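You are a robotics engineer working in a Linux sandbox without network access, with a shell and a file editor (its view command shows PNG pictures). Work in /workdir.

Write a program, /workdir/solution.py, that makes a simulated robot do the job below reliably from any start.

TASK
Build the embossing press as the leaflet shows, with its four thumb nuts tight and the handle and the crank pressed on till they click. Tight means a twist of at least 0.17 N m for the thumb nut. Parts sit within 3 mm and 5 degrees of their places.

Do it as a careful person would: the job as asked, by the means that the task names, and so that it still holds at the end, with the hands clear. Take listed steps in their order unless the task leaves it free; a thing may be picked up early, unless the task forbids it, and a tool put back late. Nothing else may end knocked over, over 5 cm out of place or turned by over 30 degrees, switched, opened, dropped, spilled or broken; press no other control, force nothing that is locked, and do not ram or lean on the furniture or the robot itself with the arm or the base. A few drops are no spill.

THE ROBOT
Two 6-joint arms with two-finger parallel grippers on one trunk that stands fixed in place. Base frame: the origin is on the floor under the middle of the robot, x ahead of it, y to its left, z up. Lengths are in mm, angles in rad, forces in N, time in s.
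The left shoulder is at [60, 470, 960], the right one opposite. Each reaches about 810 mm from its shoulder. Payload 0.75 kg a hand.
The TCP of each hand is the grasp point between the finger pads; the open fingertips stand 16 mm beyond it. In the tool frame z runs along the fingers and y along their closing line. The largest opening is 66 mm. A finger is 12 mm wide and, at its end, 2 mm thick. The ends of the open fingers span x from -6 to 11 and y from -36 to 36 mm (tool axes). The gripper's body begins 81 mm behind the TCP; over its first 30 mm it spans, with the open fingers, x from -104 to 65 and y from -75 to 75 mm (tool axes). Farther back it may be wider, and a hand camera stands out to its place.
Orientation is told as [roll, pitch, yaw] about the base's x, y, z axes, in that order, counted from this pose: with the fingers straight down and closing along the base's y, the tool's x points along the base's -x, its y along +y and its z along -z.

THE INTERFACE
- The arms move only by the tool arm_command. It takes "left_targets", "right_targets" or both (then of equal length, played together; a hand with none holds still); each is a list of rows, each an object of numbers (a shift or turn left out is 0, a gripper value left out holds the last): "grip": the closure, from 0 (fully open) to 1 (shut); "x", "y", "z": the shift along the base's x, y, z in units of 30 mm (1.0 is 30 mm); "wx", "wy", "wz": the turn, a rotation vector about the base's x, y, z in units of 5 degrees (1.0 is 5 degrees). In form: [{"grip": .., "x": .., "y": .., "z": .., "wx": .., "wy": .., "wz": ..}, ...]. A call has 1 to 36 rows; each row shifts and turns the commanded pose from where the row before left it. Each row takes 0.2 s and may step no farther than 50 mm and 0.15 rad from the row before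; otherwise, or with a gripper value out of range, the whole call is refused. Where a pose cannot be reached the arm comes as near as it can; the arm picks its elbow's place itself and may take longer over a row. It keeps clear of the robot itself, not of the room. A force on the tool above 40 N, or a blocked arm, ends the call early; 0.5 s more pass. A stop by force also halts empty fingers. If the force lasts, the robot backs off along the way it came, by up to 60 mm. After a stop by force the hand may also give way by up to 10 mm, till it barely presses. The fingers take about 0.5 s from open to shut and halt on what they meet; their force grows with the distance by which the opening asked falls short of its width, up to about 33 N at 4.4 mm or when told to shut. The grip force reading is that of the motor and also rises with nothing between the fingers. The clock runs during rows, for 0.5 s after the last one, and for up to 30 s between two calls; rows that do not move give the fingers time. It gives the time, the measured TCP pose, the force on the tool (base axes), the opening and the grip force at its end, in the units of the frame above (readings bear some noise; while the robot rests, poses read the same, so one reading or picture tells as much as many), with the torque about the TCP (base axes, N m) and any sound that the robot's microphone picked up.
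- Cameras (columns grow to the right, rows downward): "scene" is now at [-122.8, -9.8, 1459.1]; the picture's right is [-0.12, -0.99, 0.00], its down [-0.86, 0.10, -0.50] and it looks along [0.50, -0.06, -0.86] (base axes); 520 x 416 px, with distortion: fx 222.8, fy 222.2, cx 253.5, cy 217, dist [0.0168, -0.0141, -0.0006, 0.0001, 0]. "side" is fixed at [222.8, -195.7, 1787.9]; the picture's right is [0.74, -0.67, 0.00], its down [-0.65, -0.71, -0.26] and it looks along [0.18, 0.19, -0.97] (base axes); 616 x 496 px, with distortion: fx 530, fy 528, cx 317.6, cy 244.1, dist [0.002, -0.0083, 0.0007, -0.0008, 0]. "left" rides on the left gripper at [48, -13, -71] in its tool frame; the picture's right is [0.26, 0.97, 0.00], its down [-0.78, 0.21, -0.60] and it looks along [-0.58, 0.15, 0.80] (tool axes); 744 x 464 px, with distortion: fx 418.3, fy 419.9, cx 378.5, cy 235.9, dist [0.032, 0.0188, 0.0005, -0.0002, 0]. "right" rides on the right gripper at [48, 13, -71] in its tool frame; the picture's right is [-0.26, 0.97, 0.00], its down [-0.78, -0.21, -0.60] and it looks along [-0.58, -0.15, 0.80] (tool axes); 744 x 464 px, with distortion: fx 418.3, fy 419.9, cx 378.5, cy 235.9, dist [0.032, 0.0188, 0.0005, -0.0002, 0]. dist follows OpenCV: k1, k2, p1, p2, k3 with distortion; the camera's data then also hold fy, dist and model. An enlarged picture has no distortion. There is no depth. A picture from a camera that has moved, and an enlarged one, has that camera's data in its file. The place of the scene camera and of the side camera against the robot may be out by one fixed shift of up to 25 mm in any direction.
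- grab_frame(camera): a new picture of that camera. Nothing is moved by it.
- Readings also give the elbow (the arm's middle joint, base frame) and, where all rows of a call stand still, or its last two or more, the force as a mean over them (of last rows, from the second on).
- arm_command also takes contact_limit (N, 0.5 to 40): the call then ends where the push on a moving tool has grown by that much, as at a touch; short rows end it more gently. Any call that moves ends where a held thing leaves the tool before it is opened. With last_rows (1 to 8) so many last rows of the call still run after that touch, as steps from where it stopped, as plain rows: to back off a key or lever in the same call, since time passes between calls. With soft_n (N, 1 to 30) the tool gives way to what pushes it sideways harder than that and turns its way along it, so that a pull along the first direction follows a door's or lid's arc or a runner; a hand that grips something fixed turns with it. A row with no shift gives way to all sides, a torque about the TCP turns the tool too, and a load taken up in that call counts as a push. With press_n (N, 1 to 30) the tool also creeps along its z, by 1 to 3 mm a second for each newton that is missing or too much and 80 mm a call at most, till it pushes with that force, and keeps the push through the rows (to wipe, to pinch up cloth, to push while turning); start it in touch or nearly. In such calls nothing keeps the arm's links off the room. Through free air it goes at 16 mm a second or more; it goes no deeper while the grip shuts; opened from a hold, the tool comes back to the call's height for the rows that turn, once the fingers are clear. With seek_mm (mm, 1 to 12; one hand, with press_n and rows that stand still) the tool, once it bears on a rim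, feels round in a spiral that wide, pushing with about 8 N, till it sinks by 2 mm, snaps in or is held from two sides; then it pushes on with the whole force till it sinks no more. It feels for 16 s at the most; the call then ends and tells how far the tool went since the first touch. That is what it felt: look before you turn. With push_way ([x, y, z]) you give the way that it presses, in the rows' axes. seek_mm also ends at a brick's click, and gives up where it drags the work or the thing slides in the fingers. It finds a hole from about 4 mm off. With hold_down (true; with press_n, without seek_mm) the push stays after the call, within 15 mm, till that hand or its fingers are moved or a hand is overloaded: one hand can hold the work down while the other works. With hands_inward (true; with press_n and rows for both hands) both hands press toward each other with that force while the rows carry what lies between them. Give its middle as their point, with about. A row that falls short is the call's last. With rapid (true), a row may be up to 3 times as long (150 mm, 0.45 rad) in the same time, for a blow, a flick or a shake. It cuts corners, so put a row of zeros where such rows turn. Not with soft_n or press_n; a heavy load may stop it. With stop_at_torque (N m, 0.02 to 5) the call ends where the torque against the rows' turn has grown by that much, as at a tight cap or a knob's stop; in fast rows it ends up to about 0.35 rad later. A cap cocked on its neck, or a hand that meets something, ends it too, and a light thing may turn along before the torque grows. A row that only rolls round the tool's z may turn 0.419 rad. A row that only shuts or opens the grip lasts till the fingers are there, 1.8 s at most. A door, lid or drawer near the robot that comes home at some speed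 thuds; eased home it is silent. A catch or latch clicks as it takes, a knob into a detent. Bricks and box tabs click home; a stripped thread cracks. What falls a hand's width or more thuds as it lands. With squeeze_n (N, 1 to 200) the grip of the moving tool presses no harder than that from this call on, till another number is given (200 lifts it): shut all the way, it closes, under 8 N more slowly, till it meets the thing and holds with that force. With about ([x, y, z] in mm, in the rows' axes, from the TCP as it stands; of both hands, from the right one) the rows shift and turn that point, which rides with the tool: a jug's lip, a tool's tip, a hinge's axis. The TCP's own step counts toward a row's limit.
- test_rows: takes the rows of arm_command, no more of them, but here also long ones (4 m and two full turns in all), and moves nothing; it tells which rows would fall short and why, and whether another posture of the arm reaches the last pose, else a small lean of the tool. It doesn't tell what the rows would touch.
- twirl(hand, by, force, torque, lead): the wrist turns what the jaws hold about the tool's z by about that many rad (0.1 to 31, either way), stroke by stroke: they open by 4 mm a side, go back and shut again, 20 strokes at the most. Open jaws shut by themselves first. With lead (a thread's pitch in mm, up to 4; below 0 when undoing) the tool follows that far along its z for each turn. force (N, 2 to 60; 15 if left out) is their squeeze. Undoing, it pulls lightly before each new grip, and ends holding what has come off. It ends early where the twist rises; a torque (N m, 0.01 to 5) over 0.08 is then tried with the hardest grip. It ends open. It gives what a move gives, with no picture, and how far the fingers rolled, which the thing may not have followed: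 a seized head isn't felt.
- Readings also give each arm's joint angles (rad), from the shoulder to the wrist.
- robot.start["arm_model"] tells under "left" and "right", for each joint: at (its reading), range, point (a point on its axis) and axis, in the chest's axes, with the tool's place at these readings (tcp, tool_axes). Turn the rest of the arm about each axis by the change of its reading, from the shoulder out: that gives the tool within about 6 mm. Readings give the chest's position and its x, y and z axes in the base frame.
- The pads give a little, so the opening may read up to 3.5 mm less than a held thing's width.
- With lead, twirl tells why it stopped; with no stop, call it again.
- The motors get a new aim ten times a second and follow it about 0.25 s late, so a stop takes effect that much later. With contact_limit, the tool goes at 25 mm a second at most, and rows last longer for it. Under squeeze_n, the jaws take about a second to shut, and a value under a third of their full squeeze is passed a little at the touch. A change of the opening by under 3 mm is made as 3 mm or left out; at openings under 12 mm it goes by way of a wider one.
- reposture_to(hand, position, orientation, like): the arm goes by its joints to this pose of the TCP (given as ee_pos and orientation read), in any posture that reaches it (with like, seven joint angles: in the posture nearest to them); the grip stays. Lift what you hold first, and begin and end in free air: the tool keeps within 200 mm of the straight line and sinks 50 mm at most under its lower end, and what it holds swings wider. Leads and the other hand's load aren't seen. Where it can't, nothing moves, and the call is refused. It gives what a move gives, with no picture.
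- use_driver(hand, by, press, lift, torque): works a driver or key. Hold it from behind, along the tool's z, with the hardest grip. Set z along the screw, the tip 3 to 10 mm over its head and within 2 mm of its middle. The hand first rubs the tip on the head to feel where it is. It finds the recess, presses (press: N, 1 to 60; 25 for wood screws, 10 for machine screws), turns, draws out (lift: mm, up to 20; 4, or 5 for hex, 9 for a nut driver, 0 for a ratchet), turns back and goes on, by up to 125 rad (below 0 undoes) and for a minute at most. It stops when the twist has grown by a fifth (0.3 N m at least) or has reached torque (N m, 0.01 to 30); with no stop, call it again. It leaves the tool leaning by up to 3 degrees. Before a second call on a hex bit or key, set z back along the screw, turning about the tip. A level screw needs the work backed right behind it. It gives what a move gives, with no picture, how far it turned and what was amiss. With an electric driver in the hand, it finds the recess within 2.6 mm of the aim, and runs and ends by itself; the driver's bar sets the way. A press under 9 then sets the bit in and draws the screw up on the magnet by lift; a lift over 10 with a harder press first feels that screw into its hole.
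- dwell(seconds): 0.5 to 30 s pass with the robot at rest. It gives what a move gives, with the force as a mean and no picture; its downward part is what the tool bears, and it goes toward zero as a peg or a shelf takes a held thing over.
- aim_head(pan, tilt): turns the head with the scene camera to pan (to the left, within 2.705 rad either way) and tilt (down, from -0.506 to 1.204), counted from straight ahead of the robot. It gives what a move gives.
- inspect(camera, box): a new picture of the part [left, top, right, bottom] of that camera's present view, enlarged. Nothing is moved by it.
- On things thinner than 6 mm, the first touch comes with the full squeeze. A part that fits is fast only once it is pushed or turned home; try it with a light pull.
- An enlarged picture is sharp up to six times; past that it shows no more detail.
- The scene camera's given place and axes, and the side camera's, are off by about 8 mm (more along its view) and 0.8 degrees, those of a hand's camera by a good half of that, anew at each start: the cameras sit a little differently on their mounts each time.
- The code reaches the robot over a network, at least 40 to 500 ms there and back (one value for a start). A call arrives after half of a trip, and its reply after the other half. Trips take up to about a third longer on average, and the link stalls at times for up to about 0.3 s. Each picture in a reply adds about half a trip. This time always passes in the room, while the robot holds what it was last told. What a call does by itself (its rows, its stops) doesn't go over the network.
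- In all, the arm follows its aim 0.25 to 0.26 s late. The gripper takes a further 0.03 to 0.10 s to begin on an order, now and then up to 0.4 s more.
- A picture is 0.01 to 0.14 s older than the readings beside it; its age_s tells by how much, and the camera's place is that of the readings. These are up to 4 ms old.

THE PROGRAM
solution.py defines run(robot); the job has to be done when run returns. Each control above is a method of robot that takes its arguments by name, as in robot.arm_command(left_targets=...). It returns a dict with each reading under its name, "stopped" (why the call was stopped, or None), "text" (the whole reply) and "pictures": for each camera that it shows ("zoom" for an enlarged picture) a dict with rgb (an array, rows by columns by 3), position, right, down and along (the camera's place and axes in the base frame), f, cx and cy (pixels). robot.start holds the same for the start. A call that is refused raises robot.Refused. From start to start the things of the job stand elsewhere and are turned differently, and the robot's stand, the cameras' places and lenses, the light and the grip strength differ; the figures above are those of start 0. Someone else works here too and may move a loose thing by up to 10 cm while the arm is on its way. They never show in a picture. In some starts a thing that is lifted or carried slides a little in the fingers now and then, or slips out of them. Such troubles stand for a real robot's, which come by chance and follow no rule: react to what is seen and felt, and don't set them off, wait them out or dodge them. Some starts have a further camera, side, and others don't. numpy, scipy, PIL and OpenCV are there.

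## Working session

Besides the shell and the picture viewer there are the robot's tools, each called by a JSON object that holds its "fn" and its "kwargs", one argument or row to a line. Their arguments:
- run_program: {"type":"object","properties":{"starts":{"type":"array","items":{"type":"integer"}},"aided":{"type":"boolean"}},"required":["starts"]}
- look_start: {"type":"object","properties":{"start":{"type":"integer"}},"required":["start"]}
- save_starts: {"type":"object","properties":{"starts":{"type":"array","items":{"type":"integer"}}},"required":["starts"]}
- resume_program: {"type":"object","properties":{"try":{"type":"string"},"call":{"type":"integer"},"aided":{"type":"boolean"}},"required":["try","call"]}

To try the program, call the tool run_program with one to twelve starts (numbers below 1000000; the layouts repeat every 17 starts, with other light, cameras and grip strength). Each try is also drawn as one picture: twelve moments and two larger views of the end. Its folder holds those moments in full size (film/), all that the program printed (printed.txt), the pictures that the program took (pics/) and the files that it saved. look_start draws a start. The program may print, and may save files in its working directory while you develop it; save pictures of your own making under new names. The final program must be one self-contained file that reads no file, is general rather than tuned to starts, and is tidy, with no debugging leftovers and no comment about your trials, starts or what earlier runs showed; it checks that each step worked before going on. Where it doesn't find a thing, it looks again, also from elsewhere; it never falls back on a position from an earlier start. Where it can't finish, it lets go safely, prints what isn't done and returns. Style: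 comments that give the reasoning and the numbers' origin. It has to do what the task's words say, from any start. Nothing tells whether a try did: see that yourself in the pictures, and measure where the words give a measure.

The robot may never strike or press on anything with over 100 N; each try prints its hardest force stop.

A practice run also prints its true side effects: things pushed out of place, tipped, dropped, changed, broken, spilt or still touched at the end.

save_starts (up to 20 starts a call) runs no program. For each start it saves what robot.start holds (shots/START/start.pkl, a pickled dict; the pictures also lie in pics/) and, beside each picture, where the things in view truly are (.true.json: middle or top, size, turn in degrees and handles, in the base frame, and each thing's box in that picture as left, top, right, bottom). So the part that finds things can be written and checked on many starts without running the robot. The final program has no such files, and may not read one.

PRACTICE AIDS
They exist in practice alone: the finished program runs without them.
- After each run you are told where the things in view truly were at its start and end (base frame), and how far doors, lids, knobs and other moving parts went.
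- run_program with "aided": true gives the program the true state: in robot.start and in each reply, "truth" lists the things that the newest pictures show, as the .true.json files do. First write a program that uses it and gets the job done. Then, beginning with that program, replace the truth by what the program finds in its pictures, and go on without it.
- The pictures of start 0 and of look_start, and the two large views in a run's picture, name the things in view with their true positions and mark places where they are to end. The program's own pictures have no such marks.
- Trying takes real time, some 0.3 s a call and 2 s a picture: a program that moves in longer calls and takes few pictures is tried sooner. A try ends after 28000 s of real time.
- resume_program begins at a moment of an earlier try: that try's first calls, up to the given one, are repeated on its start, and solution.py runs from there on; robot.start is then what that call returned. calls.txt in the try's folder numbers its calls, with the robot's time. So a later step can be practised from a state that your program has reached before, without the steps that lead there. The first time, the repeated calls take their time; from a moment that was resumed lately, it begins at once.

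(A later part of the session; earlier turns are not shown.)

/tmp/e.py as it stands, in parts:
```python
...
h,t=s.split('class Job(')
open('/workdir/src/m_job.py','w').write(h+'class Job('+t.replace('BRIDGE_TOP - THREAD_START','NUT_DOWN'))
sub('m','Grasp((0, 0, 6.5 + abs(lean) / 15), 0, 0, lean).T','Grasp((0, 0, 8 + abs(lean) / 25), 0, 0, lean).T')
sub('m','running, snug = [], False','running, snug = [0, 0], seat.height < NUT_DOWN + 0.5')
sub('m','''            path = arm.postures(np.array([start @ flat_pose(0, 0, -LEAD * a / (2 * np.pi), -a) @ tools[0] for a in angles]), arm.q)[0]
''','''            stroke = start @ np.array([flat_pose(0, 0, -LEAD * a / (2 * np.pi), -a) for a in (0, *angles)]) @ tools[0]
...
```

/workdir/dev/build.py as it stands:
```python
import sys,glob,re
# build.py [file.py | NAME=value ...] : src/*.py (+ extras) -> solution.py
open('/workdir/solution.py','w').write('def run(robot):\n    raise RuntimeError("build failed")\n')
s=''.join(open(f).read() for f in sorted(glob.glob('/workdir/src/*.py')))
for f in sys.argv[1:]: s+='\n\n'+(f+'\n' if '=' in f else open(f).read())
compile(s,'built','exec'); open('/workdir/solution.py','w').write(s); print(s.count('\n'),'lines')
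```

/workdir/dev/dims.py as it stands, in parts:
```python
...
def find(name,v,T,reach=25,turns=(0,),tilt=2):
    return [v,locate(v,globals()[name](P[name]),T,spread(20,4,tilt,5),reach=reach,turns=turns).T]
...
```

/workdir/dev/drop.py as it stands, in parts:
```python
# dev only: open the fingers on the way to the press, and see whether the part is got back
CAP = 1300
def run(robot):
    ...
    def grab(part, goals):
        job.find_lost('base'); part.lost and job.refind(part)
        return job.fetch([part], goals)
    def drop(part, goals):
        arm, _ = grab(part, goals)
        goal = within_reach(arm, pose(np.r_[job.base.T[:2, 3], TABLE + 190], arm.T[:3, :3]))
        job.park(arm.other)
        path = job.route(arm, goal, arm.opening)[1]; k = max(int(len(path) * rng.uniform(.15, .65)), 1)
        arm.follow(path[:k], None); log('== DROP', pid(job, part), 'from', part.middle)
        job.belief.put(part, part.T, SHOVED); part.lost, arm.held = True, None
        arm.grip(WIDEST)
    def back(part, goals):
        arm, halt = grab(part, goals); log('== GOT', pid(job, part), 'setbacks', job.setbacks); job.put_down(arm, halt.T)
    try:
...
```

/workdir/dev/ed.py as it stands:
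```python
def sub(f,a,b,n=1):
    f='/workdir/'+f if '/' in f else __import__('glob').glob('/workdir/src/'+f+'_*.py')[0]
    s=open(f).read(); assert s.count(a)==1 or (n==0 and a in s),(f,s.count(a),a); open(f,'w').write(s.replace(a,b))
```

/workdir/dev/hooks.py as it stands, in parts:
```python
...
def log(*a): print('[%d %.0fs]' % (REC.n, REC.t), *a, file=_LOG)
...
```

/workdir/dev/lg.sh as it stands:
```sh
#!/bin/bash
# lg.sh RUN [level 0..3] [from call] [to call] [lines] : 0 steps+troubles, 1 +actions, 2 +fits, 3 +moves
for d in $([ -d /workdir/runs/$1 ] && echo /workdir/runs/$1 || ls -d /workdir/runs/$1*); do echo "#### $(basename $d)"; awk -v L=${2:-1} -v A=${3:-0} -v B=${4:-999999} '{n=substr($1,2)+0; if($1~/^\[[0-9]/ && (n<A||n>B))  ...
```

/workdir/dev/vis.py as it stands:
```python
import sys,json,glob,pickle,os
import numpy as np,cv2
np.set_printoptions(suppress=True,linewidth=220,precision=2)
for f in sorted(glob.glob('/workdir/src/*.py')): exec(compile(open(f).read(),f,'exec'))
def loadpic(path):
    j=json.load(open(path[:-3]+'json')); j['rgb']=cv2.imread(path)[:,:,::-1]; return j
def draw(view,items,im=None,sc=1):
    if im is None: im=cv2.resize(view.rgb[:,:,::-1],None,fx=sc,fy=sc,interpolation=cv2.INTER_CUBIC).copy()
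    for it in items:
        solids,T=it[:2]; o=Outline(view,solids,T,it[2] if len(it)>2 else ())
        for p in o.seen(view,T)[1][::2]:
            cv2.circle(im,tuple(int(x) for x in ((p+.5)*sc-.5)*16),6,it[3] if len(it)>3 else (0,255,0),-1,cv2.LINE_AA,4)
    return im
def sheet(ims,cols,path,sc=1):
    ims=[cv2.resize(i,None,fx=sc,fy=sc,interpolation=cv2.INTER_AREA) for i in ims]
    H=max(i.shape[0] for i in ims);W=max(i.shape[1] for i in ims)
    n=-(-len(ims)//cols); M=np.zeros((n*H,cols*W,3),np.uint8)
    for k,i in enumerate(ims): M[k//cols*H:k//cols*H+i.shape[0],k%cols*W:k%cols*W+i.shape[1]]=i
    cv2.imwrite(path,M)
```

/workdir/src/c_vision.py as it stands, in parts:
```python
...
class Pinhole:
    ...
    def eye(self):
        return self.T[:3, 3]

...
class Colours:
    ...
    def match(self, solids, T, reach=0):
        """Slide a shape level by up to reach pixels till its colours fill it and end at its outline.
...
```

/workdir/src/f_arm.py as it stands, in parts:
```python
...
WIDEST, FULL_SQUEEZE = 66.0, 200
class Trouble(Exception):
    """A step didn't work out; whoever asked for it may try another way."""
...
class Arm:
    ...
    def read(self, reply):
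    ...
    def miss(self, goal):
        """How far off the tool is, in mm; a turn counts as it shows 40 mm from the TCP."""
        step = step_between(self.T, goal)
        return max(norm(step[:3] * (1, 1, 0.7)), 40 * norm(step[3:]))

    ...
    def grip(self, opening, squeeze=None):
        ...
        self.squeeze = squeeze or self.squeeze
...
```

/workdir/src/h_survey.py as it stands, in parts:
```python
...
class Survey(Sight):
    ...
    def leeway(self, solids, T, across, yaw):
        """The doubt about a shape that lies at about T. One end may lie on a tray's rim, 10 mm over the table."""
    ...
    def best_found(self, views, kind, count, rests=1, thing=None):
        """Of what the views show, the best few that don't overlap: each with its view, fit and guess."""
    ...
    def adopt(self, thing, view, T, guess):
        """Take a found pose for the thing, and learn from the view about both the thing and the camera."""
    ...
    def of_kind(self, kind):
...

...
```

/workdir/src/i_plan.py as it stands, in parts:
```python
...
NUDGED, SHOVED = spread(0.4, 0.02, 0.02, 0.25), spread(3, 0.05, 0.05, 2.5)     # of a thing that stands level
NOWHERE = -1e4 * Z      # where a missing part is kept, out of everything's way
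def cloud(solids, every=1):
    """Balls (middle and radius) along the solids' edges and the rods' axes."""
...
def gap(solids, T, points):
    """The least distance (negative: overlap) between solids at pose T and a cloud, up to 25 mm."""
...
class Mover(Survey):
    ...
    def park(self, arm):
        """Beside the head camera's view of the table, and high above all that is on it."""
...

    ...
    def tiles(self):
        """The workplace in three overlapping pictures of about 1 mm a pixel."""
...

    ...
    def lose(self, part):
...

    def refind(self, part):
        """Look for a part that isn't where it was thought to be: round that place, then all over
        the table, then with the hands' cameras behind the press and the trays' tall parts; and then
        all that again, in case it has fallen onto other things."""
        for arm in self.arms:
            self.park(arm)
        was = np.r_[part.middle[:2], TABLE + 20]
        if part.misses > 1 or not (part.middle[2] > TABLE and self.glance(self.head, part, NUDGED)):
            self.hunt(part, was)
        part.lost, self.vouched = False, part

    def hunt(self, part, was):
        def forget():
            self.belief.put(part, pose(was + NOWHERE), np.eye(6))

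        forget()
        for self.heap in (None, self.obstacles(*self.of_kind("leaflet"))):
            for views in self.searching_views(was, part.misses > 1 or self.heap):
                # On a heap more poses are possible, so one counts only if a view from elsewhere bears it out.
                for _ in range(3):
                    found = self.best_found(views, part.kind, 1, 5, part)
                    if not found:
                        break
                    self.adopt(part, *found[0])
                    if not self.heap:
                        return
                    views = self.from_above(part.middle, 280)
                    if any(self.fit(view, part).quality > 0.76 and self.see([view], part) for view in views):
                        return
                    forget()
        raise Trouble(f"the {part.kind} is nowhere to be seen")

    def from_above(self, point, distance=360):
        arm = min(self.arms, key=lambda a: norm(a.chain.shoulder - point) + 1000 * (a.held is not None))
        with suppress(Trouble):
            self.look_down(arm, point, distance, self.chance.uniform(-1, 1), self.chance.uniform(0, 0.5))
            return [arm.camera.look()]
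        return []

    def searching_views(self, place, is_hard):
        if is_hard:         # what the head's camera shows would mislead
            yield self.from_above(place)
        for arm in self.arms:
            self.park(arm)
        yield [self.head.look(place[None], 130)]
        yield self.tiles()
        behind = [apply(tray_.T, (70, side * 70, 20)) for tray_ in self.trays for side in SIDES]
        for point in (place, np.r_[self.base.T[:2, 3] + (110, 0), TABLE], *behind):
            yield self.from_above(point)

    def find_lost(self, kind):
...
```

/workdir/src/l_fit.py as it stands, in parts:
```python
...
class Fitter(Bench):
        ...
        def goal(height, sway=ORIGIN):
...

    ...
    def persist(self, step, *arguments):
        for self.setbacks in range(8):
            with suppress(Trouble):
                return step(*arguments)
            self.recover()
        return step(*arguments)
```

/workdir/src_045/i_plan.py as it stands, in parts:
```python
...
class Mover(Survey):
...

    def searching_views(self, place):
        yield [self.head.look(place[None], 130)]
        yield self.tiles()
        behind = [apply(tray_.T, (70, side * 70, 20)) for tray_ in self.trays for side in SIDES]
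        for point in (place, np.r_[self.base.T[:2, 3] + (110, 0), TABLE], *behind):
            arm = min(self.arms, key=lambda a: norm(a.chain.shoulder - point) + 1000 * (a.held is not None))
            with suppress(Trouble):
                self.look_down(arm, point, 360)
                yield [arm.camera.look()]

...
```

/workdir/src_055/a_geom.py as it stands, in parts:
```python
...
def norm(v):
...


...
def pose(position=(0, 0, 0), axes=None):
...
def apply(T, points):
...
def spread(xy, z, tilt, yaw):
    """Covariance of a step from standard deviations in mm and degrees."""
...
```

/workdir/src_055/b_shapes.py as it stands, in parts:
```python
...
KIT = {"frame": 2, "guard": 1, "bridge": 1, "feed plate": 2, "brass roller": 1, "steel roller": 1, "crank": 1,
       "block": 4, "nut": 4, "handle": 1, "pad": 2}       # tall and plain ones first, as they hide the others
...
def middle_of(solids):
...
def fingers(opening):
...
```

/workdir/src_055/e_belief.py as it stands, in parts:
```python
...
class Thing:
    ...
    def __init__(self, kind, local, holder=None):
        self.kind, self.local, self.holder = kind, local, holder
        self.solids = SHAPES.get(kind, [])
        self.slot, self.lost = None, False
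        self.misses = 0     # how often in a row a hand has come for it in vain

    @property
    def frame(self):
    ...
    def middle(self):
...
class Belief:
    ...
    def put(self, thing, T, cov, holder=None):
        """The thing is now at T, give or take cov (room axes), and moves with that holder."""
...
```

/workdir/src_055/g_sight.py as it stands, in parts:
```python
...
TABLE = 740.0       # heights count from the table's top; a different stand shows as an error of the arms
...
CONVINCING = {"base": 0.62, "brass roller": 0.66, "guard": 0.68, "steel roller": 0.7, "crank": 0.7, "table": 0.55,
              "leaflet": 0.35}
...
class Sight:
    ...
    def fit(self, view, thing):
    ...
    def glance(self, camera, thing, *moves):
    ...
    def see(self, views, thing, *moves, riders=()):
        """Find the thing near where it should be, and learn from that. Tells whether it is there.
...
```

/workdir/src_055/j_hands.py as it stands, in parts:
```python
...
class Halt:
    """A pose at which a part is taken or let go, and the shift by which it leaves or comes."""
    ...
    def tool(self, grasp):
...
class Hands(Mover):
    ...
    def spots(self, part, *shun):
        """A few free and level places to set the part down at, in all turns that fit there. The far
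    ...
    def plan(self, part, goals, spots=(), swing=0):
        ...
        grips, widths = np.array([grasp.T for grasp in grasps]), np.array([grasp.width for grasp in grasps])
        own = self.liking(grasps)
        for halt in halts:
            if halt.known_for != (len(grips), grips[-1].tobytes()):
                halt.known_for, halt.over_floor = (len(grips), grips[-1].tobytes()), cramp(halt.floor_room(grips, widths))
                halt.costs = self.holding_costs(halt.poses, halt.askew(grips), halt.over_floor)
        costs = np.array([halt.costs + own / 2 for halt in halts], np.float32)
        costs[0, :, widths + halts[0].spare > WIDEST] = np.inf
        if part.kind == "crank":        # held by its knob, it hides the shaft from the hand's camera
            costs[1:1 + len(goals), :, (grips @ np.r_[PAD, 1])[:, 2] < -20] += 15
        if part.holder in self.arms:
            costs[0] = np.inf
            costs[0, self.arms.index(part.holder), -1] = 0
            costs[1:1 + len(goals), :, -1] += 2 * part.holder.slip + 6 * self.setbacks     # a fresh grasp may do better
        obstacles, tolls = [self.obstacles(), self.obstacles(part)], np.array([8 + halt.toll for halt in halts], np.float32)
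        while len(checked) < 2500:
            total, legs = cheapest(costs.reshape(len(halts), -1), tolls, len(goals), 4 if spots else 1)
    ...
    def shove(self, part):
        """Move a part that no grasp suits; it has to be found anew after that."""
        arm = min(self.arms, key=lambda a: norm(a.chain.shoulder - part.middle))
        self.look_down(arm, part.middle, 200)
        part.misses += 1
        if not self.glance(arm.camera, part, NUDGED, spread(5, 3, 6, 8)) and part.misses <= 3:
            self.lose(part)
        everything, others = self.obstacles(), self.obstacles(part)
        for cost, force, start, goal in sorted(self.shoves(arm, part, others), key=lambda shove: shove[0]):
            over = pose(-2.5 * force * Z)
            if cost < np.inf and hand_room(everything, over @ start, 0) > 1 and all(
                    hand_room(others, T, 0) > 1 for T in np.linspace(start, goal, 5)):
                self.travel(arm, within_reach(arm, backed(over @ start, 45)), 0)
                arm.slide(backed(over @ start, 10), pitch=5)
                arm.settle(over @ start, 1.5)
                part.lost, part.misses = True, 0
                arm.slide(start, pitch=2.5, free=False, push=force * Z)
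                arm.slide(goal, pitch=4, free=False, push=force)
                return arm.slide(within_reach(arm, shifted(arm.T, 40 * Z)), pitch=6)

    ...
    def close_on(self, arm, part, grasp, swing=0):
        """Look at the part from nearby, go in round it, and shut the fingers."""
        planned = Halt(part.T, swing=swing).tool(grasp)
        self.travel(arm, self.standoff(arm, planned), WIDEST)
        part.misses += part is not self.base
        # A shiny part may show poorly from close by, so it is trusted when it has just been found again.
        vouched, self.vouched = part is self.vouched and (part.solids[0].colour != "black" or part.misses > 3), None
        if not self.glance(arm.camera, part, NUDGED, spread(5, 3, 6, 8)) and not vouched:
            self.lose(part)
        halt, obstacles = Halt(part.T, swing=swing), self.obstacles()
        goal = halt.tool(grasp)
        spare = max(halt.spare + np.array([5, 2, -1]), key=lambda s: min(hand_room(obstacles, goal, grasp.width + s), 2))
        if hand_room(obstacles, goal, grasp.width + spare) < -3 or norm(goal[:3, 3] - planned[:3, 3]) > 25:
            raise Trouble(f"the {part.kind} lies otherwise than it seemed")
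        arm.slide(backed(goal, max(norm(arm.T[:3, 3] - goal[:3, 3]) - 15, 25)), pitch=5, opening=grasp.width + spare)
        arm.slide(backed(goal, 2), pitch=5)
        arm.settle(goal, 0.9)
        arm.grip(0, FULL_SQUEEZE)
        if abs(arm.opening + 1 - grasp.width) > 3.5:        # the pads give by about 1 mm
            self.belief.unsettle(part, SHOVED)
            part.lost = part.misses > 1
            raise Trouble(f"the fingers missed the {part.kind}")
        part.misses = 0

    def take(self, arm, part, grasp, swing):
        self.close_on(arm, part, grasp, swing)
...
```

View /workdir/v/a.png

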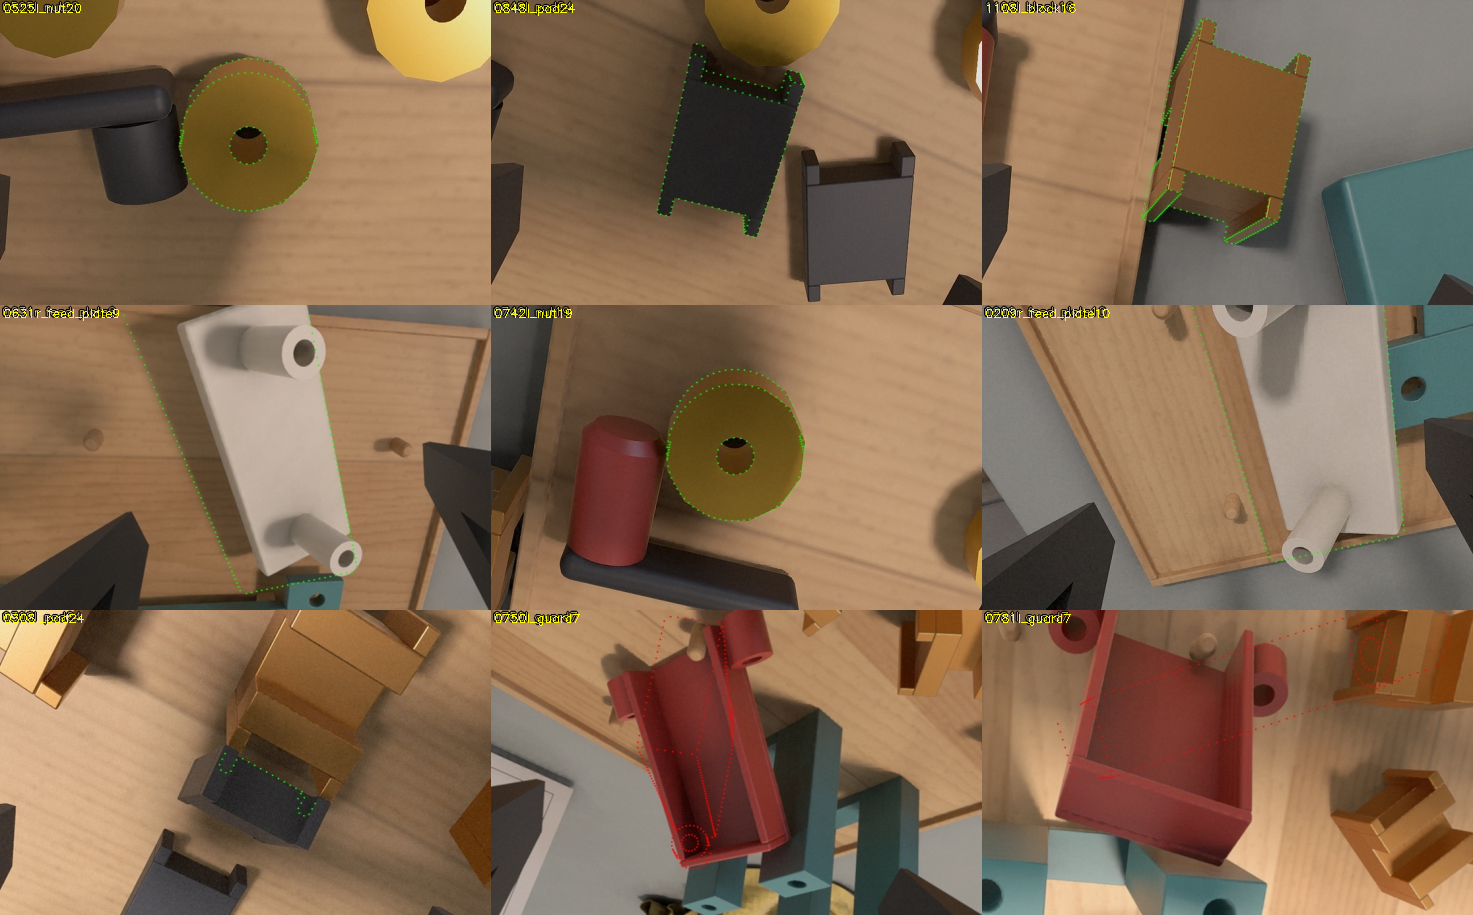

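```bash
cd /workdir && python - <<'E'
exec(open('/workdir/dev/ed.py').read())
s=open('src/i_plan.py').read()
i=s.index("    def refind(self"); j=s.index("    def from_above")
s=s[:i]+'''    def refind(self, part):
        """Look for a part that may not be where it was thought to be."""
        for arm in self.arms:
            self.park(arm)
        if part.misses > 1 or not (part.middle[2] > TABLE and self.glance(self.head, part, NUDGED)):
            self.hunt(part, np.r_[part.middle[:2], TABLE + 20])
        part.lost, self.vouched = False, part

    def hunt(self, part, was):
        """Search for the part on the table and trays, then on top of the other things. One view can
        mislead, so a find counts only if another bears it out; failing that, the best is tried."""
        def forget():
            self.belief.put(part, pose(was + NOWHERE), np.eye(6))

        forget()
        doubtful = []
        for self.heap in (None, self.obstacles(*self.of_kind("leaflet")))[:1 + (part is not self.base)]:
            for views in self.searching_views(was):
                for _ in range(3):
                    found = self.best_found(views, part.kind, 1, 5, part)
                    if not found or sum(norm(apply(found[0][1], middle_of(part.solids)) - place) < 25
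                                        for _, place, _ in doubtful) > (8 if self.heap else 3):
                        break
                    self.adopt(part, *found[0])
                    views = self.from_above(part.middle, 280)
                    quality = max((self.fit(view, part).quality for view in views), default=0)
                    if quality > CONVINCING.get(part.kind, 0.73) + 0.03 and self.see(views, part):
                        return
                    doubtful.append((quality, part.middle, part.T))
                    forget()
        if not doubtful:
            raise Trouble(f"the {part.kind} is nowhere to be seen")
        T = max(doubtful, key=lambda find: find[0])[2]
        self.belief.put(part, T, self.leeway(part.solids, T, 5, 5))

'''+s[j:]
open('src/i_plan.py','w').write(s)
sub('i','''    def searching_views(self, place, is_hard):
        if is_hard:         # what the head's camera shows would mislead
            yield self.from_above(place)
        for arm in self.arms:
            self.park(arm)
        yield [self.head.look(place[None], 130)]
        yield self.tiles()
''','''    def searching_views(self, place):
        """Round the place, all over the table, then with the hands' cameras behind the press and the trays' tall parts."""
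        for look in (lambda: [self.head.look(place[None], 130)], self.tiles):
            for arm in self.arms:
                self.park(arm)
            yield look()
''')
sub('e','''        self.misses = 0     # how often in a row a hand has come for it in vain
''','''        self.misses = 0     # how often in a row a hand has come for it in vain
        self.barred = []    # the closing lines with which the fingers then met something beside it
''')
sub('j','''        if part.kind == "crank":        # held''','''        for line in part.barred:
            costs[0, :, np.abs((part.T @ grips)[:, :3, 1] @ line) > 0.75] += 12
        if part.kind == "crank":        # held''')
sub('j','''            self.lose(part)
        halt, obstacles = Halt(part.T, swing=swing), self.obstacles()
''','''            self.lose(part)
        for other in self.parts:        # its neighbours are known less well, from the head's camera
            if other.kind in KIT and other is not part and not other.holder:
                if gap(fingers(grasp.width + 14), Halt(part.T, swing=swing).tool(grasp), cloud(other.body)) < 6:
                    self.glance(arm.camera, other, NUDGED, spread(5, 1, 2, 8))
        halt, obstacles = Halt(part.T, swing=swing), self.obstacles()
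''')
sub('j','''        arm.grip(0, FULL_SQUEEZE)
        if abs(arm.opening + 1 - grasp.width) > 3.5:        # the pads give by about 1 mm
''','''        is_short = arm.miss(goal) > 2.5
        arm.grip(0, FULL_SQUEEZE)
        if abs(arm.opening + 1 - grasp.width) > 3.5:        # the pads give by about 1 mm
            part.barred += [goal[:3, 1]] * int(is_short)
''')
sub('j','''        part.misses = 0

    def take''','''        part.misses, part.barred = 0, []

    def take''')
sub('j','part.lost, part.misses = True, 0','part.lost, part.misses, part.barred = True, 0, []')
sub('l','for self.setbacks in range(8):','for self.setbacks in range(11):')
E
python dev/build.py dev/hooks.py dev/drop.py MAXSET=6; f() { dev/lg.sh $1 3 $2 $3 400 | grep -v "fit . base\|refind base\|STEP\|OFF\|SAVED" | awk '/ mv /{l=$0; next} /missed/{print l} {print}' | grep -v "found.* 79[45]\|795" | cut -c1-125; };  f 056_start7 145 192 | head -30; f 056_start7 1101 1206 | grep -v "search\|!!\|refind"; f 056_start3 618 706 | grep "found\|take"
```

```text
2903 lines
#### 056_start7
[145 229s] == DROP frame6 from [545.6 158.6 925]
[146 231s] ! heard: thud
[146 231s] refind frame6 [545.6 158.6 925]
[148 236s] fit s frame q 0.35 n 350 d [-1.9 5.3 -0.1 -0 -0 -5.1]
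[149 236s] search frame ['0.90@[600 181]', '0.87@[606 183]', '0.87@[599 180]']
[152 236s] search frame ['0.91@[602 180]', '0.92@[604 178]', '0.91@[602 181]']
[152 236s] search frame ['0.86@[600 180]', '0.86@[607 180]', '0.86@[600 180]']
[156 249s] search frame ['0.96@[707 417]']
[160 255s] search frame ['1.09@[618 185]', '1.06@[618 186]', '1.02@[615 187]', '1.04@[616 186]', '1.02@[614 187]']
[169 277s] search frame ['1.23@[607 195]', '1.20@[603 194]', '1.19@[604 194]', '1.22@[607 195]']
[171 305s] fit l frame q 0.32 n 297 d [2.4 4 -1.3 0 0.2 0.4]
[171 305s] search frame ['1.02@[603 190]', '1.05@[586 197]', '1.05@[588 197]', '1.06@[588 197]']
[174 305s] search frame ['1.23@[607 196]', '1.23@[607 196]', '1.23@[607 196]', '1.23@[607 196]']
[174 305s] search frame ['1.17@[599 193]', '1.19@[604 195]', '1.20@[607 195]']
[176 366s] fit l frame q 0.36 n 270 d [4.9 4.7 -6.3 -0 0.9 0.7]
[180 374s] search frame ['1.28@[634 279]', '1.28@[630 273]']
[182 385s] fit l frame q 0.31 n 334 d [3.5 -12.3 6.8 -1.1 -0.7 0.3]
[190 399s] !! the frame is nowhere to be seen @ back>grab>refind>hunt
#### 056_start7
[1101 2107s] == DROP steel roller12 from [606.5 -244.1 799.6]
[1104 2115s] fit s steel roller q 0.36 n 350 d [-15.9 -1.2 -0.1 0 0 0.1]
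[1105 2115s] found [592.8 -250.5 754.9] up [0 -0 1]
[1105 2115s] shove steel roller12 [592.8 -250.5 754.9]
[1107 2124s] fit r steel roller q 0.87 n 135 d [-2 0.1 3.3 -0.1 -1.9 -0.3]
[1119 2140s] let_go right F[4 1 -1] w0.0
[1127 2150s] fit s steel roller q 0.31 n 260 d [-0.6 -0.1 -0.2 -0.1 -0.1 0.2]
[1128 2150s] found [596.6 -278.8 758.4] up [0 0 1]
[1128 2150s] shove steel roller12 [596.6 -278.8 758.4]
[1130 2158s] fit r steel roller q 0.84 n 167 d [2 -0.5 -2.2 -0.3 -0.7 -0.4]
[1139 2172s] let_go right F[1 -1 -1] w0.0
[1147 2182s] fit s steel roller q 0.32 n 255 d [0 -0.5 -0.1 -0.1 0 -0.1]
[1148 2182s] found [591.7 -313.3 762] up [0 -0 1]
[1148 2182s] shove steel roller12 [591.7 -313.3 762]
[1150 2192s] fit r steel roller q 0.77 n 167 d [2.9 0.3 0.2 0.1 -0.3 -0.1]
[1150 2192s] fit r steel roller q 0.79 n 189 d [5.7 -1.3 -4.6 -1 -2.8 -0.6]
[1160 2206s] let_go right F[7 3 -1] w0.0
[1168 2216s] fit s steel roller q 0.32 n 249 d [-0.6 -0.3 -0 0 0 -0.1]
[1169 2216s] found [597.9 -327.6 761.9] up [-0 -0 1]
[1169 2216s] shove steel roller12 [597.9 -327.6 761.9]
[1171 2224s] fit r steel roller q 0.77 n 177 d [0.1 -0.2 0.9 0.1 -0.1 0]
[1171 2224s] fit r steel roller q 0.77 n 208 d [2.7 -1.8 -4.1 -1.5 -0.7 -0.8]
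[1179 2237s] let_go right F[5 2 0] w0.0
[1187 2247s] fit s steel roller q 0.24 n 278 d [-0.5 -0.9 -0 0 -0 0.1]
[1188 2247s] found [603.9 -358.9 760.4] up [-0 -0 1]
[1188 2247s] take steel roller12 right lean 1 sw 0 at [603.9 -358.9 760.4] room -2.4
[1190 2254s] fit r steel roller q 0.79 n 158 d [0.9 -0.3 -0.9 -1.1 -0.3 -1.2]
[1203 2267s] shut want 27.0 F[4 -2 12] w26.2 miss [1 -1.4 2.9 -0.1 -0.2 0]
[1205 2270s] fit r steel roller q 0.83 n 141 d [1.9 0.3 -0.4 1.1 -0.8 0.1]
[1205 2270s] == GOT steel roller12 setbacks 4
[1205 2270s] put_down right [627.4 -308.4 759]
[622 1129s] found [586.6 402.5 743.2] up [1 0 -0.2]
[630 1152s] !! there is no way to take the frame @ back>grab>fetch
[641 1165s] found [535.1 413.9 744] up [1 0 -0.2]
[649 1188s] !! there is no way to take the frame @ back>grab>fetch
[660 1200s] found [484.8 414.9 744.3] up [1 0 -0.2]
[668 1222s] !! there is no way to take the frame @ back>grab>fetch
[679 1235s] found [437.1 418.2 743.6] up [1 0 -0.1]
[687 1257s] !! there is no way to take the frame @ back>grab>fetch
[698 1269s] found [389.5 424.7 745.4] up [1 0 -0]
[698 1269s] take frame6 left lean 30 sw 0 at [389.5 424.7 745.4] room -0.8
```

```bash
cd /workdir && python - <<'E'
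s=open('dev/drop.py').read()
s=s.replace("""        arm, halt = grab(part, goals); log""","""        if part.kind == 'frame': job.find_lost('frame'); goals = [h for h in job.spots(part) if h.T[2, 2] > .9] or goals
        arm, halt = grab(part, goals); log""").replace('CAP = 1300','CAP = 1200')
open('dev/drop.py','w').write(s)
E
python dev/build.py dev/hooks.py dev/drop.py MAXSET=6; OMP_NUM_THREADS=1 python dev/mock.py 4 | cut -c1-100,400-700
```

```text
2904 lines
## 4 41s cpu 1567s sim blo:L0>[325. 360.] nut:L11(0.1)>[400. 375.] bas:R0 bas:R15 AT [391. -74.] -1245 REPOSTURE press:L15 press:R64 han:L28(-1.7) sw30>[352. 128.] han:L23>67 REPOSTURE REPOSTURE press:R0
```

{"fn": "run_program", "kwargs": {
  "starts": [7,9,11,14]
}}

```text
start 7: the program ran to its end; ended at 1529 s after 928 calls; force stops 0; side effects: press bearing3 was dropped, not set down; press bearing0 was dropped, not set down; press frame1 was dropped, not set down; press table1 was dropped, not set down; press bearing2 was dropped, not set down; press bearing1 was dropped, not set down; picture: runs/057_start7/film.png
truly, at the start (base frame, mm): press base middle [458.0, -17.0, 795.0], turned 39.0 degrees; side frame middle [607.0, 334.0, 782.0], turned -90.0 degrees; side frame middle [607.0, 276.0, 782.0], turned -90.0 degrees; bronze bearing block middle [521.0, 336.0, 760.0], turned -90.0 degrees; bronze bearing block middle [510.0, 262.0, 760.0], turned -135.0 degrees; bronze bearing block middle [521.0, 212.0, 760.0], turned -90.0 degrees; bronze bearing block middle [521.0, 150.0, 760.0], turned -90.0 degrees; pressure pad middle [455.0, 336.0, 751.0], turned -90.0 degrees; pressure pad middle [455.0, 274.0, 751.0], turned -90.0 degrees; plain steel roller middle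 [631.0, -314.0, 762.0], turned 1.0 degrees; ribbed brass roller middle [574.0, -306.0, 762.0], turned 1.0 degrees; feed plate middle [400.0, -252.0, 766.0], turned -89.0 degrees; feed plate middle [379.0, -391.0, 764.0], turned 159.0 degrees; gear guard middle [607.0, 212.0, 784.0], turned -90.0 degrees; top bridge middle [495.0, -311.0, 759.0], turned -89.0 degrees; thumb nut middle [398.0, 315.0, 753.0], turned 96.0 degrees
truly, at the end (base frame, mm):

start 9: the program ran to its end; ended at 2616 s after 1130 calls; force stops 1, the hardest at 40 N; side effects: press bearing1 was dropped, not set down; press bridge was dropped, not set down; press roller1 was dropped, not set down; press table1 was dropped, not set down; press roller0 was dropped, not set down; picture: runs/057_start9/film.png
truly, at the start (base frame, mm): press base middle [476.0, -101.0, 795.0], turned -95.0 degrees; side frame middle [553.0, 292.0, 782.0], turned -90.0 degrees; side frame middle [553.0, 234.0, 782.0], turned -90.0 degrees; bronze bearing block middle [455.0, 288.0, 760.0], turned -7.0 degrees; bronze bearing block middle [467.0, 231.0, 760.0], turned -90.0 degrees; bronze bearing block middle [467.0, 169.0, 760.0], turned -90.0 degrees; bronze bearing block middle [415.0, 38.0, 754.0], turned -93.0 degrees; pressure pad middle [401.0, 293.0, 751.0], turned -90.0 degrees; pressure pad middle [401.0, 231.0, 751.0], turned -90.0 degrees; plain steel roller middle [576.0, -385.0, 762.0], turned 0.0 degrees; ribbed brass roller middle [520.0, -376.0, 762.0], turned 0.0 degrees; feed plate middle [317.0, -328.0, 764.0], turned 1.0 degrees; feed plate middle [347.0, -442.0, 766.0], turned -90.0 degrees; gear guard middle [553.0, 170.0, 784.0], turned -90.0 degrees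; top bridge middle [441.0, -380.0, 759.0], turned -90.0 degrees; thumb nut middle [339.0, 293.0, 753.0], turned -90.0 degrees
truly, at the end (base frame, mm): press base middle [476.0, -101.0, 795.0], turned -95.0 degrees; side frame middle [329.0, -23.0, 776.0], turned -22.0 degrees; side frame middle [555.0, 233.0, 782.0], turned -87.0 degrees; bronze bearing block middle [457.0, 287.0, 760.0], turned 173.0 degrees; bronze bearing block middle [469.0, 229.0, 760.0], turned -90.0 degrees; bronze bearing block middle [465.0, 166.0, 760.0], turned -93.0 degrees; bronze bearing block middle [410.0, 37.0, 754.0], turned -93.0 degrees; pressure pad middle [402.0, 289.0, 751.0], turned -89.0 degrees; pressure pad middle [404.0, 230.0, 751.0], turned -90.0 degrees; plain steel roller middle [580.0, -387.0, 766.0], turned -179.0 degrees; ribbed brass roller middle [520.0, -370.0, 762.0], turned 0.0 degrees; feed plate middle [316.0, -329.0, 764.0], turned 1.0 degrees; feed plate middle [346.0, -442.0, 766.0], turned -90.0 degrees; gear guard middle [561.0, 122.0, 765.0], turned -90.0 degrees; top bridge middle [442.0, -381.0, 759.0], turned -90.0 degrees; thumb nut middle [342.0, 294.0, 753.0], turned 23.0 degrees

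start 11: the program ran to its end; ended at 2226 s after 1046 calls; force stops 0; side effects: press table0 on the floor; press bearing0 was dropped, not set down; press bearing3 was dropped, not set down; press table0 was dropped, not set down; press bearing1 was dropped, not set down; press bridge was dropped, not set down; picture: runs/057_start11/film.png
truly, at the start (base frame, mm): press base middle [502.0, -17.0, 795.0], turned 122.0 degrees; side frame middle [653.0, 342.0, 782.0], turned -90.0 degrees; side frame middle [653.0, 284.0, 782.0], turned -90.0 degrees; bronze bearing block middle [567.0, 343.0, 760.0], turned -90.0 degrees; bronze bearing block middle [543.0, 283.0, 760.0], turned 2.0 degrees; bronze bearing block middle [567.0, 219.0, 760.0], turned -90.0 degrees; bronze bearing block middle [578.0, 166.0, 760.0], turned -57.0 degrees; pressure pad middle [501.0, 343.0, 751.0], turned -90.0 degrees; pressure pad middle [501.0, 281.0, 751.0], turned -90.0 degrees; plain steel roller middle [676.0, -335.0, 762.0], turned 0.0 degrees; ribbed brass roller middle [620.0, -326.0, 762.0], turned 0.0 degrees; feed plate middle [406.0, -273.0, 764.0], turned 28.0 degrees; feed plate middle [440.0, -475.0, 760.0], turned -4.0 degrees; gear guard middle [653.0, 220.0, 784.0], turned -90.0 degrees; top bridge middle [541.0, -330.0, 759.0], turned -90.0 degrees; thumb nut middle [439.0, 343.0, 753.0], turned -90.0 degrees
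truly, at the end (base frame, mm): press base middle [502.0, -17.0, 795.0], turned 122.0 degrees; side frame middle [443.0, 450.0, 776.0], turned -120.0 degrees; side frame middle [629.0, 62.0, 776.0], turned 40.0 degrees; bronze bearing block middle [566.0, 342.0, 760.0], turned -90.0 degrees; bronze bearing block middle [532.0, 283.0, 760.0], turned 8.0 degrees; bronze bearing block middle [565.0, 220.0, 760.0], turned -90.0 degrees; bronze bearing block middle [577.0, 167.0, 760.0], turned -58.0 degrees; pressure pad middle [499.0, 343.0, 751.0], turned -90.0 degrees; pressure pad middle [496.0, 281.0, 751.0], turned -90.0 degrees; plain steel roller middle [680.0, -337.0, 760.0], turned 179.0 degrees; ribbed brass roller middle [623.0, -324.0, 760.0], turned 179.0 degrees; feed plate middle [68.0, -271.0, 20.0], turned -134.0 degrees; feed plate middle [440.0, -475.0, 760.0], turned -4.0 degrees; gear guard middle [664.0, 224.0, 784.0], turned -90.0 degrees; top bridge middle [533.0, -330.0, 759.0], turned -90.0 degrees; thumb nut middle [437.0, 343.0, 753.0], turned -91.0 degrees

start 14: the program ran to its end; ended at 1685 s after 1028 calls; force stops 0; side effects: press bearing0 was dropped, not set down; press bridge was dropped, not set down; press roller1 was dropped, not set down; press table0 was dropped, not set down; press bearing3 was dropped, not set down; press frame0 was dropped, not set down; picture: runs/057_start14/film.png
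truly, at the start (base frame, mm): press base middle [475.0, -28.0, 795.0], turned -89.0 degrees; side frame middle [553.0, 342.0, 782.0], turned -90.0 degrees; side frame middle [553.0, 284.0, 782.0], turned -90.0 degrees; bronze bearing block middle [471.0, 313.0, 760.0], turned 58.0 degrees; bronze bearing block middle [414.0, 239.0, 760.0], turned -89.0 degrees; bronze bearing block middle [467.0, 219.0, 760.0], turned -90.0 degrees; bronze bearing block middle [375.0, 28.0, 754.0], turned -143.0 degrees; pressure pad middle [401.0, 343.0, 751.0], turned -90.0 degrees; pressure pad middle [401.0, 281.0, 751.0], turned -90.0 degrees; plain steel roller middle [564.0, -333.0, 762.0], turned 1.0 degrees; ribbed brass roller middle [508.0, -324.0, 762.0], turned 1.0 degrees; feed plate middle [331.0, -247.0, 766.0], turned -118.0 degrees; feed plate middle [330.0, -455.0, 764.0], turned 119.0 degrees; gear guard middle [553.0, 220.0, 784.0], turned -90.0 degrees; top bridge middle [429.0, -329.0, 759.0], turned -89.0 degrees; thumb nut middle [339.0, 343.0, 753.0], turned -90.0 degrees
truly, at the end (base frame, mm): press base middle [475.0, -28.0, 795.0], turned -89.0 degrees; side frame middle [344.0, 449.0, 776.0], turned -180.0 degrees; side frame middle [498.0, 420.0, 776.0], turned -140.0 degrees; bronze bearing block middle [475.0, 315.0, 760.0], turned 63.0 degrees; bronze bearing block middle [421.0, 237.0, 760.0], turned -89.0 degrees; bronze bearing block middle [473.0, 219.0, 760.0], turned -90.0 degrees; bronze bearing block middle [377.0, 26.0, 754.0], turned -143.0 degrees; pressure pad middle [410.0, 345.0, 751.0], turned -91.0 degrees; pressure pad middle [410.0, 282.0, 751.0], turned -91.0 degrees; plain steel roller middle [564.0, -334.0, 762.0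], turned -179.0 degrees; ribbed brass roller middle [508.0, -317.0, 762.0], turned 1.0 degrees; feed plate middle [329.0, -249.0, 766.0], turned -117.0 degrees; feed plate middle [330.0, -455.0, 764.0], turned 121.0 degrees; gear guard middle [559.0, 220.0, 784.0], turned -90.0 degrees; top bridge middle [429.0, -328.0, 759.0], turned -89.0 degrees; thumb nut middle [348.0, 346.0, 753.0], turned 131.0 degrees
```

```bash
cd /workdir; cat > dev/dr.sh <<'E'
for r in /workdir/runs/$1_start*; do echo "## $r"; grep "DROP\|GOT\|FAILED\|!!\|shove" $r/log.txt | sed 's/ [0-9]*s\]/]/; s/TROUBLE //; s/ @ .*>\([a-z_]*>[a-z_]*\)$/ @\1/; s/from.*//; s/== //; s/setbacks/sb/; s/; the commanded pose is now the measured one//' | tr '\n' ' ' | sed 's/\(\[[0-9]*\] DROP\)/\n\1/g' | awk '/!!/{print; next} {n++} END{print n" clean"}' | cut -c1-520; done
E
bash dev/dr.sh 057
```

```text
## /workdir/runs/057_start11
[39] !! the nut isn't where it should be @close_on>lose 
[400] DROP feed plate9  [442] !! the fingers missed the feed plate @take>close_on [454] !! the feed plate isn't where it should be @close_on>lose [493] !! the feed plate is nowhere to be seen @refind>hunt [542] !! the fingers missed the feed plate @take>close_on [599] !! the fingers missed the feed plate @take>close_on [647]  shove feed plate9 [812.1 162.8 763. ] [647] !! the left hand finds no place to look  [652]  shove feed plate9 [812.1 162.8 763. ] [652] !! the left hand finds no place to look  [652] FAILED fe
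[667] DROP nut19  [686] GOT nut19 sb 0 [696] !! the nut isn't where it should be @put_down>lose [709] GOT nut19 sb 1 
[882] DROP frame6  [916] GOT frame6 sb 0 [917] !! stopped in row 4 (left hand): the held thing left the tool @send>call [971] GOT frame6 sb 1 
13 clean
## /workdir/runs/057_start14
[47] DROP frame5  [61] GOT frame5 sb 0 [62] !! stopped in row 4 (left hand): the held thing left the tool @send>call [87] GOT frame5 sb 1 
[185] DROP block16  [196] !! the fingers missed the block @take>close_on [207] !! the block isn't where it should be @close_on>lose [222] GOT block16 sb 2 
[315] DROP frame6  [331] GOT frame6 sb 0 [349] !! the fingers missed the block @take>close_on [360] !! the block isn't where it should be @close_on>lose 
[554] DROP nut18  [593] GOT nut18 sb 0 [603] !! the nut isn't where it should be @put_down>lose [622] GOT nut18 sb 1 
[681] DROP nut19  [718] !! the fingers missed the nut @take>close_on [732] !! the nut isn't where it should be @close_on>lose [772]  shove nut19 [391.1 131.8 758.4] [780] !! there is no way to take the nut @grab>fetch [835] GOT nut19 sb 3 
[857] DROP guard7  [908] !! the guard isn't where it should be @put_down>lose [924] GOT guard7 sb 1 [937] !! the guard isn't where it should be @put_down>lose [966] !! the guard isn't where it should be @put_down>lose [982] GOT guard7 sb 3 
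12 clean
## /workdir/runs/057_start7
[488] DROP nut21  [504] GOT nut21 sb 0 [516] !! the bridge isn't where it should be @close_on>lose 
[813] DROP steel roller12  [828] GOT steel roller12 sb 0 [840] !! the feed plate isn't where it should be @close_on>lose 
17 clean
## /workdir/runs/057_start9
[175] DROP feed plate10  [237] GOT feed plate10 sb 0 [242] !! stopped in row 6 (right hand): the force on the tool passed its limit at 40 N (the readings are  [267] GOT feed plate10 sb 1 
[673] DROP bridge8  [687] !! stopped in row 9 (right hand): the held thing left the tool @send>call [710] GOT bridge8 sb 1 
[804] DROP guard7  [825] GOT guard7 sb 0 [826] !! stopped in row 5 (left hand): the held thing left the tool @send>call [852] !! the fingers missed the guard @take>close_on [863] !! the guard isn't where it should be @close_on>lose [950] GOT guard7 sb 3 [964] !! the guard isn't where it should be @put_down>lose [1035] !! the fingers missed the guard @take>close_on [1047] !! the guard isn't where it should be @close_on>lose [1114] GOT guard7 sb 6 [1128] !! the guard isn't where it should be @put_down>lose [1128] FAI
14 clean
```

```bash
cd /workdir && cat > /tmp/q1.py <<'E'
import re,glob,sys
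for R in sorted(glob.glob('/workdir/runs/%s_start*'%sys.argv[1])):
    cur=None; L=open(R+'/log.txt').read().split('\n'); quick=[]
    for i,l in enumerate(L):
        m=re.match(r'\[(\d+) \S+\s+refind (\D+)',l)
        if m: cur=(m[1],m[2]); qs={}; continue
        if cur:
            m=re.match(r'\[(\d+) \S+\s+fit [lr] .* q (\S+) n (\d+)',l)
            if m: qs.setdefault(m[1],m[2][1:])
            if ' found ' in l or '!!' in l:
                nxt=next((x for x in L[i:] if '!!' in x or 'shut' in x),'')
                if len(qs)>1: print(R[-2:],*cur,' '.join(qs.values()),'->',nxt.split(']')[1][:38])
                elif qs: quick.append(cur[1][:3]+list(qs.values())[0])
                cur=None
    print(' '.join(sorted(quick)))
E
python /tmp/q1.py 057; dev/lg.sh 057_start9 3 228 244 40 | cut -c1-140
```

```text
11 609 feed plate .25 .60 ->  !! TROUBLE the left hand finds no pla
11 668 nut .49 .69 .92 ->    shut want 23.6 F[ 1. -1.  4.
11 731 pad .71 .84 ->    shut want 34.0 F[1. 0. 7.
11 810 brass roller .61 .73 ->    shut want 26.4 F[2. 1. 4.
11 883 frame .35 .96 ->    shut want 16.0 F[-5.  1.  0.
11 927 frame .30 .92 ->    shut want 16.0 F[-2.  0.  2.
blo.85 blo.88 blo.90 blo.93 bri.86 fee.08 fee.35 fee.53 fra.91 gua.85 nut.90 nut.91 nut.94 nut.94 ste.82
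14 737 nut .63 .87 ->  !! TROUBLE there is no way to take th
blo.80 blo.82 blo.83 blo.84 blo.88 bra.76 bri.97 fee.92 fra.82 fra.88 fra.95 gua.72 gua.77 nut.40 nut.78 nut.82 nut.90 nut.92 nut.93 pad.78 pad.80 ste.86
t7 148 frame .37 .92 ->    shut want 16.0 F[-2.  3.  4.
t7 521 bridge .42 .59 .61 .63 .85 ->    shut want 44.0 F[-2. -1. 12.
t7 709 frame .40 .81 ->    shut want 16.0 F[2. 1. 1.
blo.78 blo.82 blo.84 blo.90 bra.73 bri.92 fee.90 fee.92 fee.97 gua.77 nut.85 nut.89 nut.91 nut.93 pad.80 pad.82 ste.83
t9 135 brass roller .69 .79 ->    shut want 26.4 F[-5. -2.  0.
t9 176 feed plate .60 .76 .17 .80 ->    shut want 14.0 F[ 1.  1. -1.
t9 566 frame .39 .59 .62 .96 ->    shut want 16.0 F[-2.  3.  6.
t9 836 guard .40 .71 ->  !! TROUBLE the fingers missed the gua
t9 867 guard .48 .65 .55 .47 .53 .80 ->    shut want 41.0 F[ 0.  1. -1.
t9 968 guard .48 .35 .39 .47 .11 .50 .33 .36 .42 .39 .32 ->  !! TROUBLE the fingers missed the gua
t9 1051 guard .52 .41 .50 .57 .59 .47 .52 .47 .43 ->    shut want 41.0 F[-3.  1.  2.
blo.85 blo.88 blo.90 blo.90 bri.95 bri.97 gua.80 nut.83 nut.83 nut.84 nut.86 pad.79 pad.87 ste.80
#### 057_start9
[229 440s] mv r 27 free [-0 1.2 2.5 0.3 -0.1 -0.2] F[1 1 2] w65.6 tw 0.02
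[230 440s] fit r feed plate q 0.99 n 111 d [-0.7 -0.1 0.4 -0.1 0.1 -0.2]
[231 442s] mv r 4 free [-0.3 -1 -1 -0.1 -0.2 0.1] F[0 1 1] w57.8 tw 0.03
[232 444s] mv r 8 free [0.3 -0.4 0.1 0 -0.3 0.2] F[-0 1 1] w57.8 tw 0.01
[233 445s] mv r 1 free [1 0.3 0 -0.1 0.2 0.1] F[-1 -2 -0] w57.8 tw -0.00
[234 446s] mv r 1 free [0.2 0.7 0 -0 0.1 0.1] F[1 3 -2] w57.8 tw -0.02
[235 448s] shut want 44.0 F[1 2 0] w42.9 miss [-0.1 0.5 0.3 -0.1 0.2 0.1]
[236 450s] mv r 7 [-1.2 -1 -1.9 -0.5 0.1 -0.2] F[0 0 -3] w42.9 tw -0.04
[237 450s] fit r feed plate q 0.96 n 122 d [0 -0.2 -0.1 -0.2 0.1 -0.5]
[237 450s] == GOT feed plate10 setbacks 0
[237 450s] put_down right [342.1 -451.9 746]
[238 458s] mv r 34 free [-0.8 -0.5 -1.4 -0.1 0.2 -0.1] F[1 -0 2] w42.9 tw -0.01
[239 458s] fit r feed plate q 0.63 n 115 d [-0.7 0 0.2 -0.2 -0.5 -0.1]
[239 458s] fit r feed plate q 0.96 n 112 d [-0.1 0.2 -3.4 0.3 0.2 0]
[240 460s] mv r 2 free [-0.3 -1.1 4.6 -0.7 0.7 0.9] F[-7 -1 21] w42.9 tw 0.13
[241 461s] mv r 1 [0.2 0.2 0.3 -0.1 0.1 0.2] F[-1 -0 2] w42.9 tw 0.05
[242 463s] !! stopped in row 6 (right hand): the force on the tool passed its limit at 40 N @ back>put_down>slide>play>send>call
[243 464s] mv l 1 [-0.3 -0.1 1 -0.1 -0.2 -0] F[0 -0 -2] w65.9 tw 0.02
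[244 465s] mv r 1 [0.1 -0 0.1 -0 0 -0] F[-1 -1 -2] w42.9 tw -0.02
```

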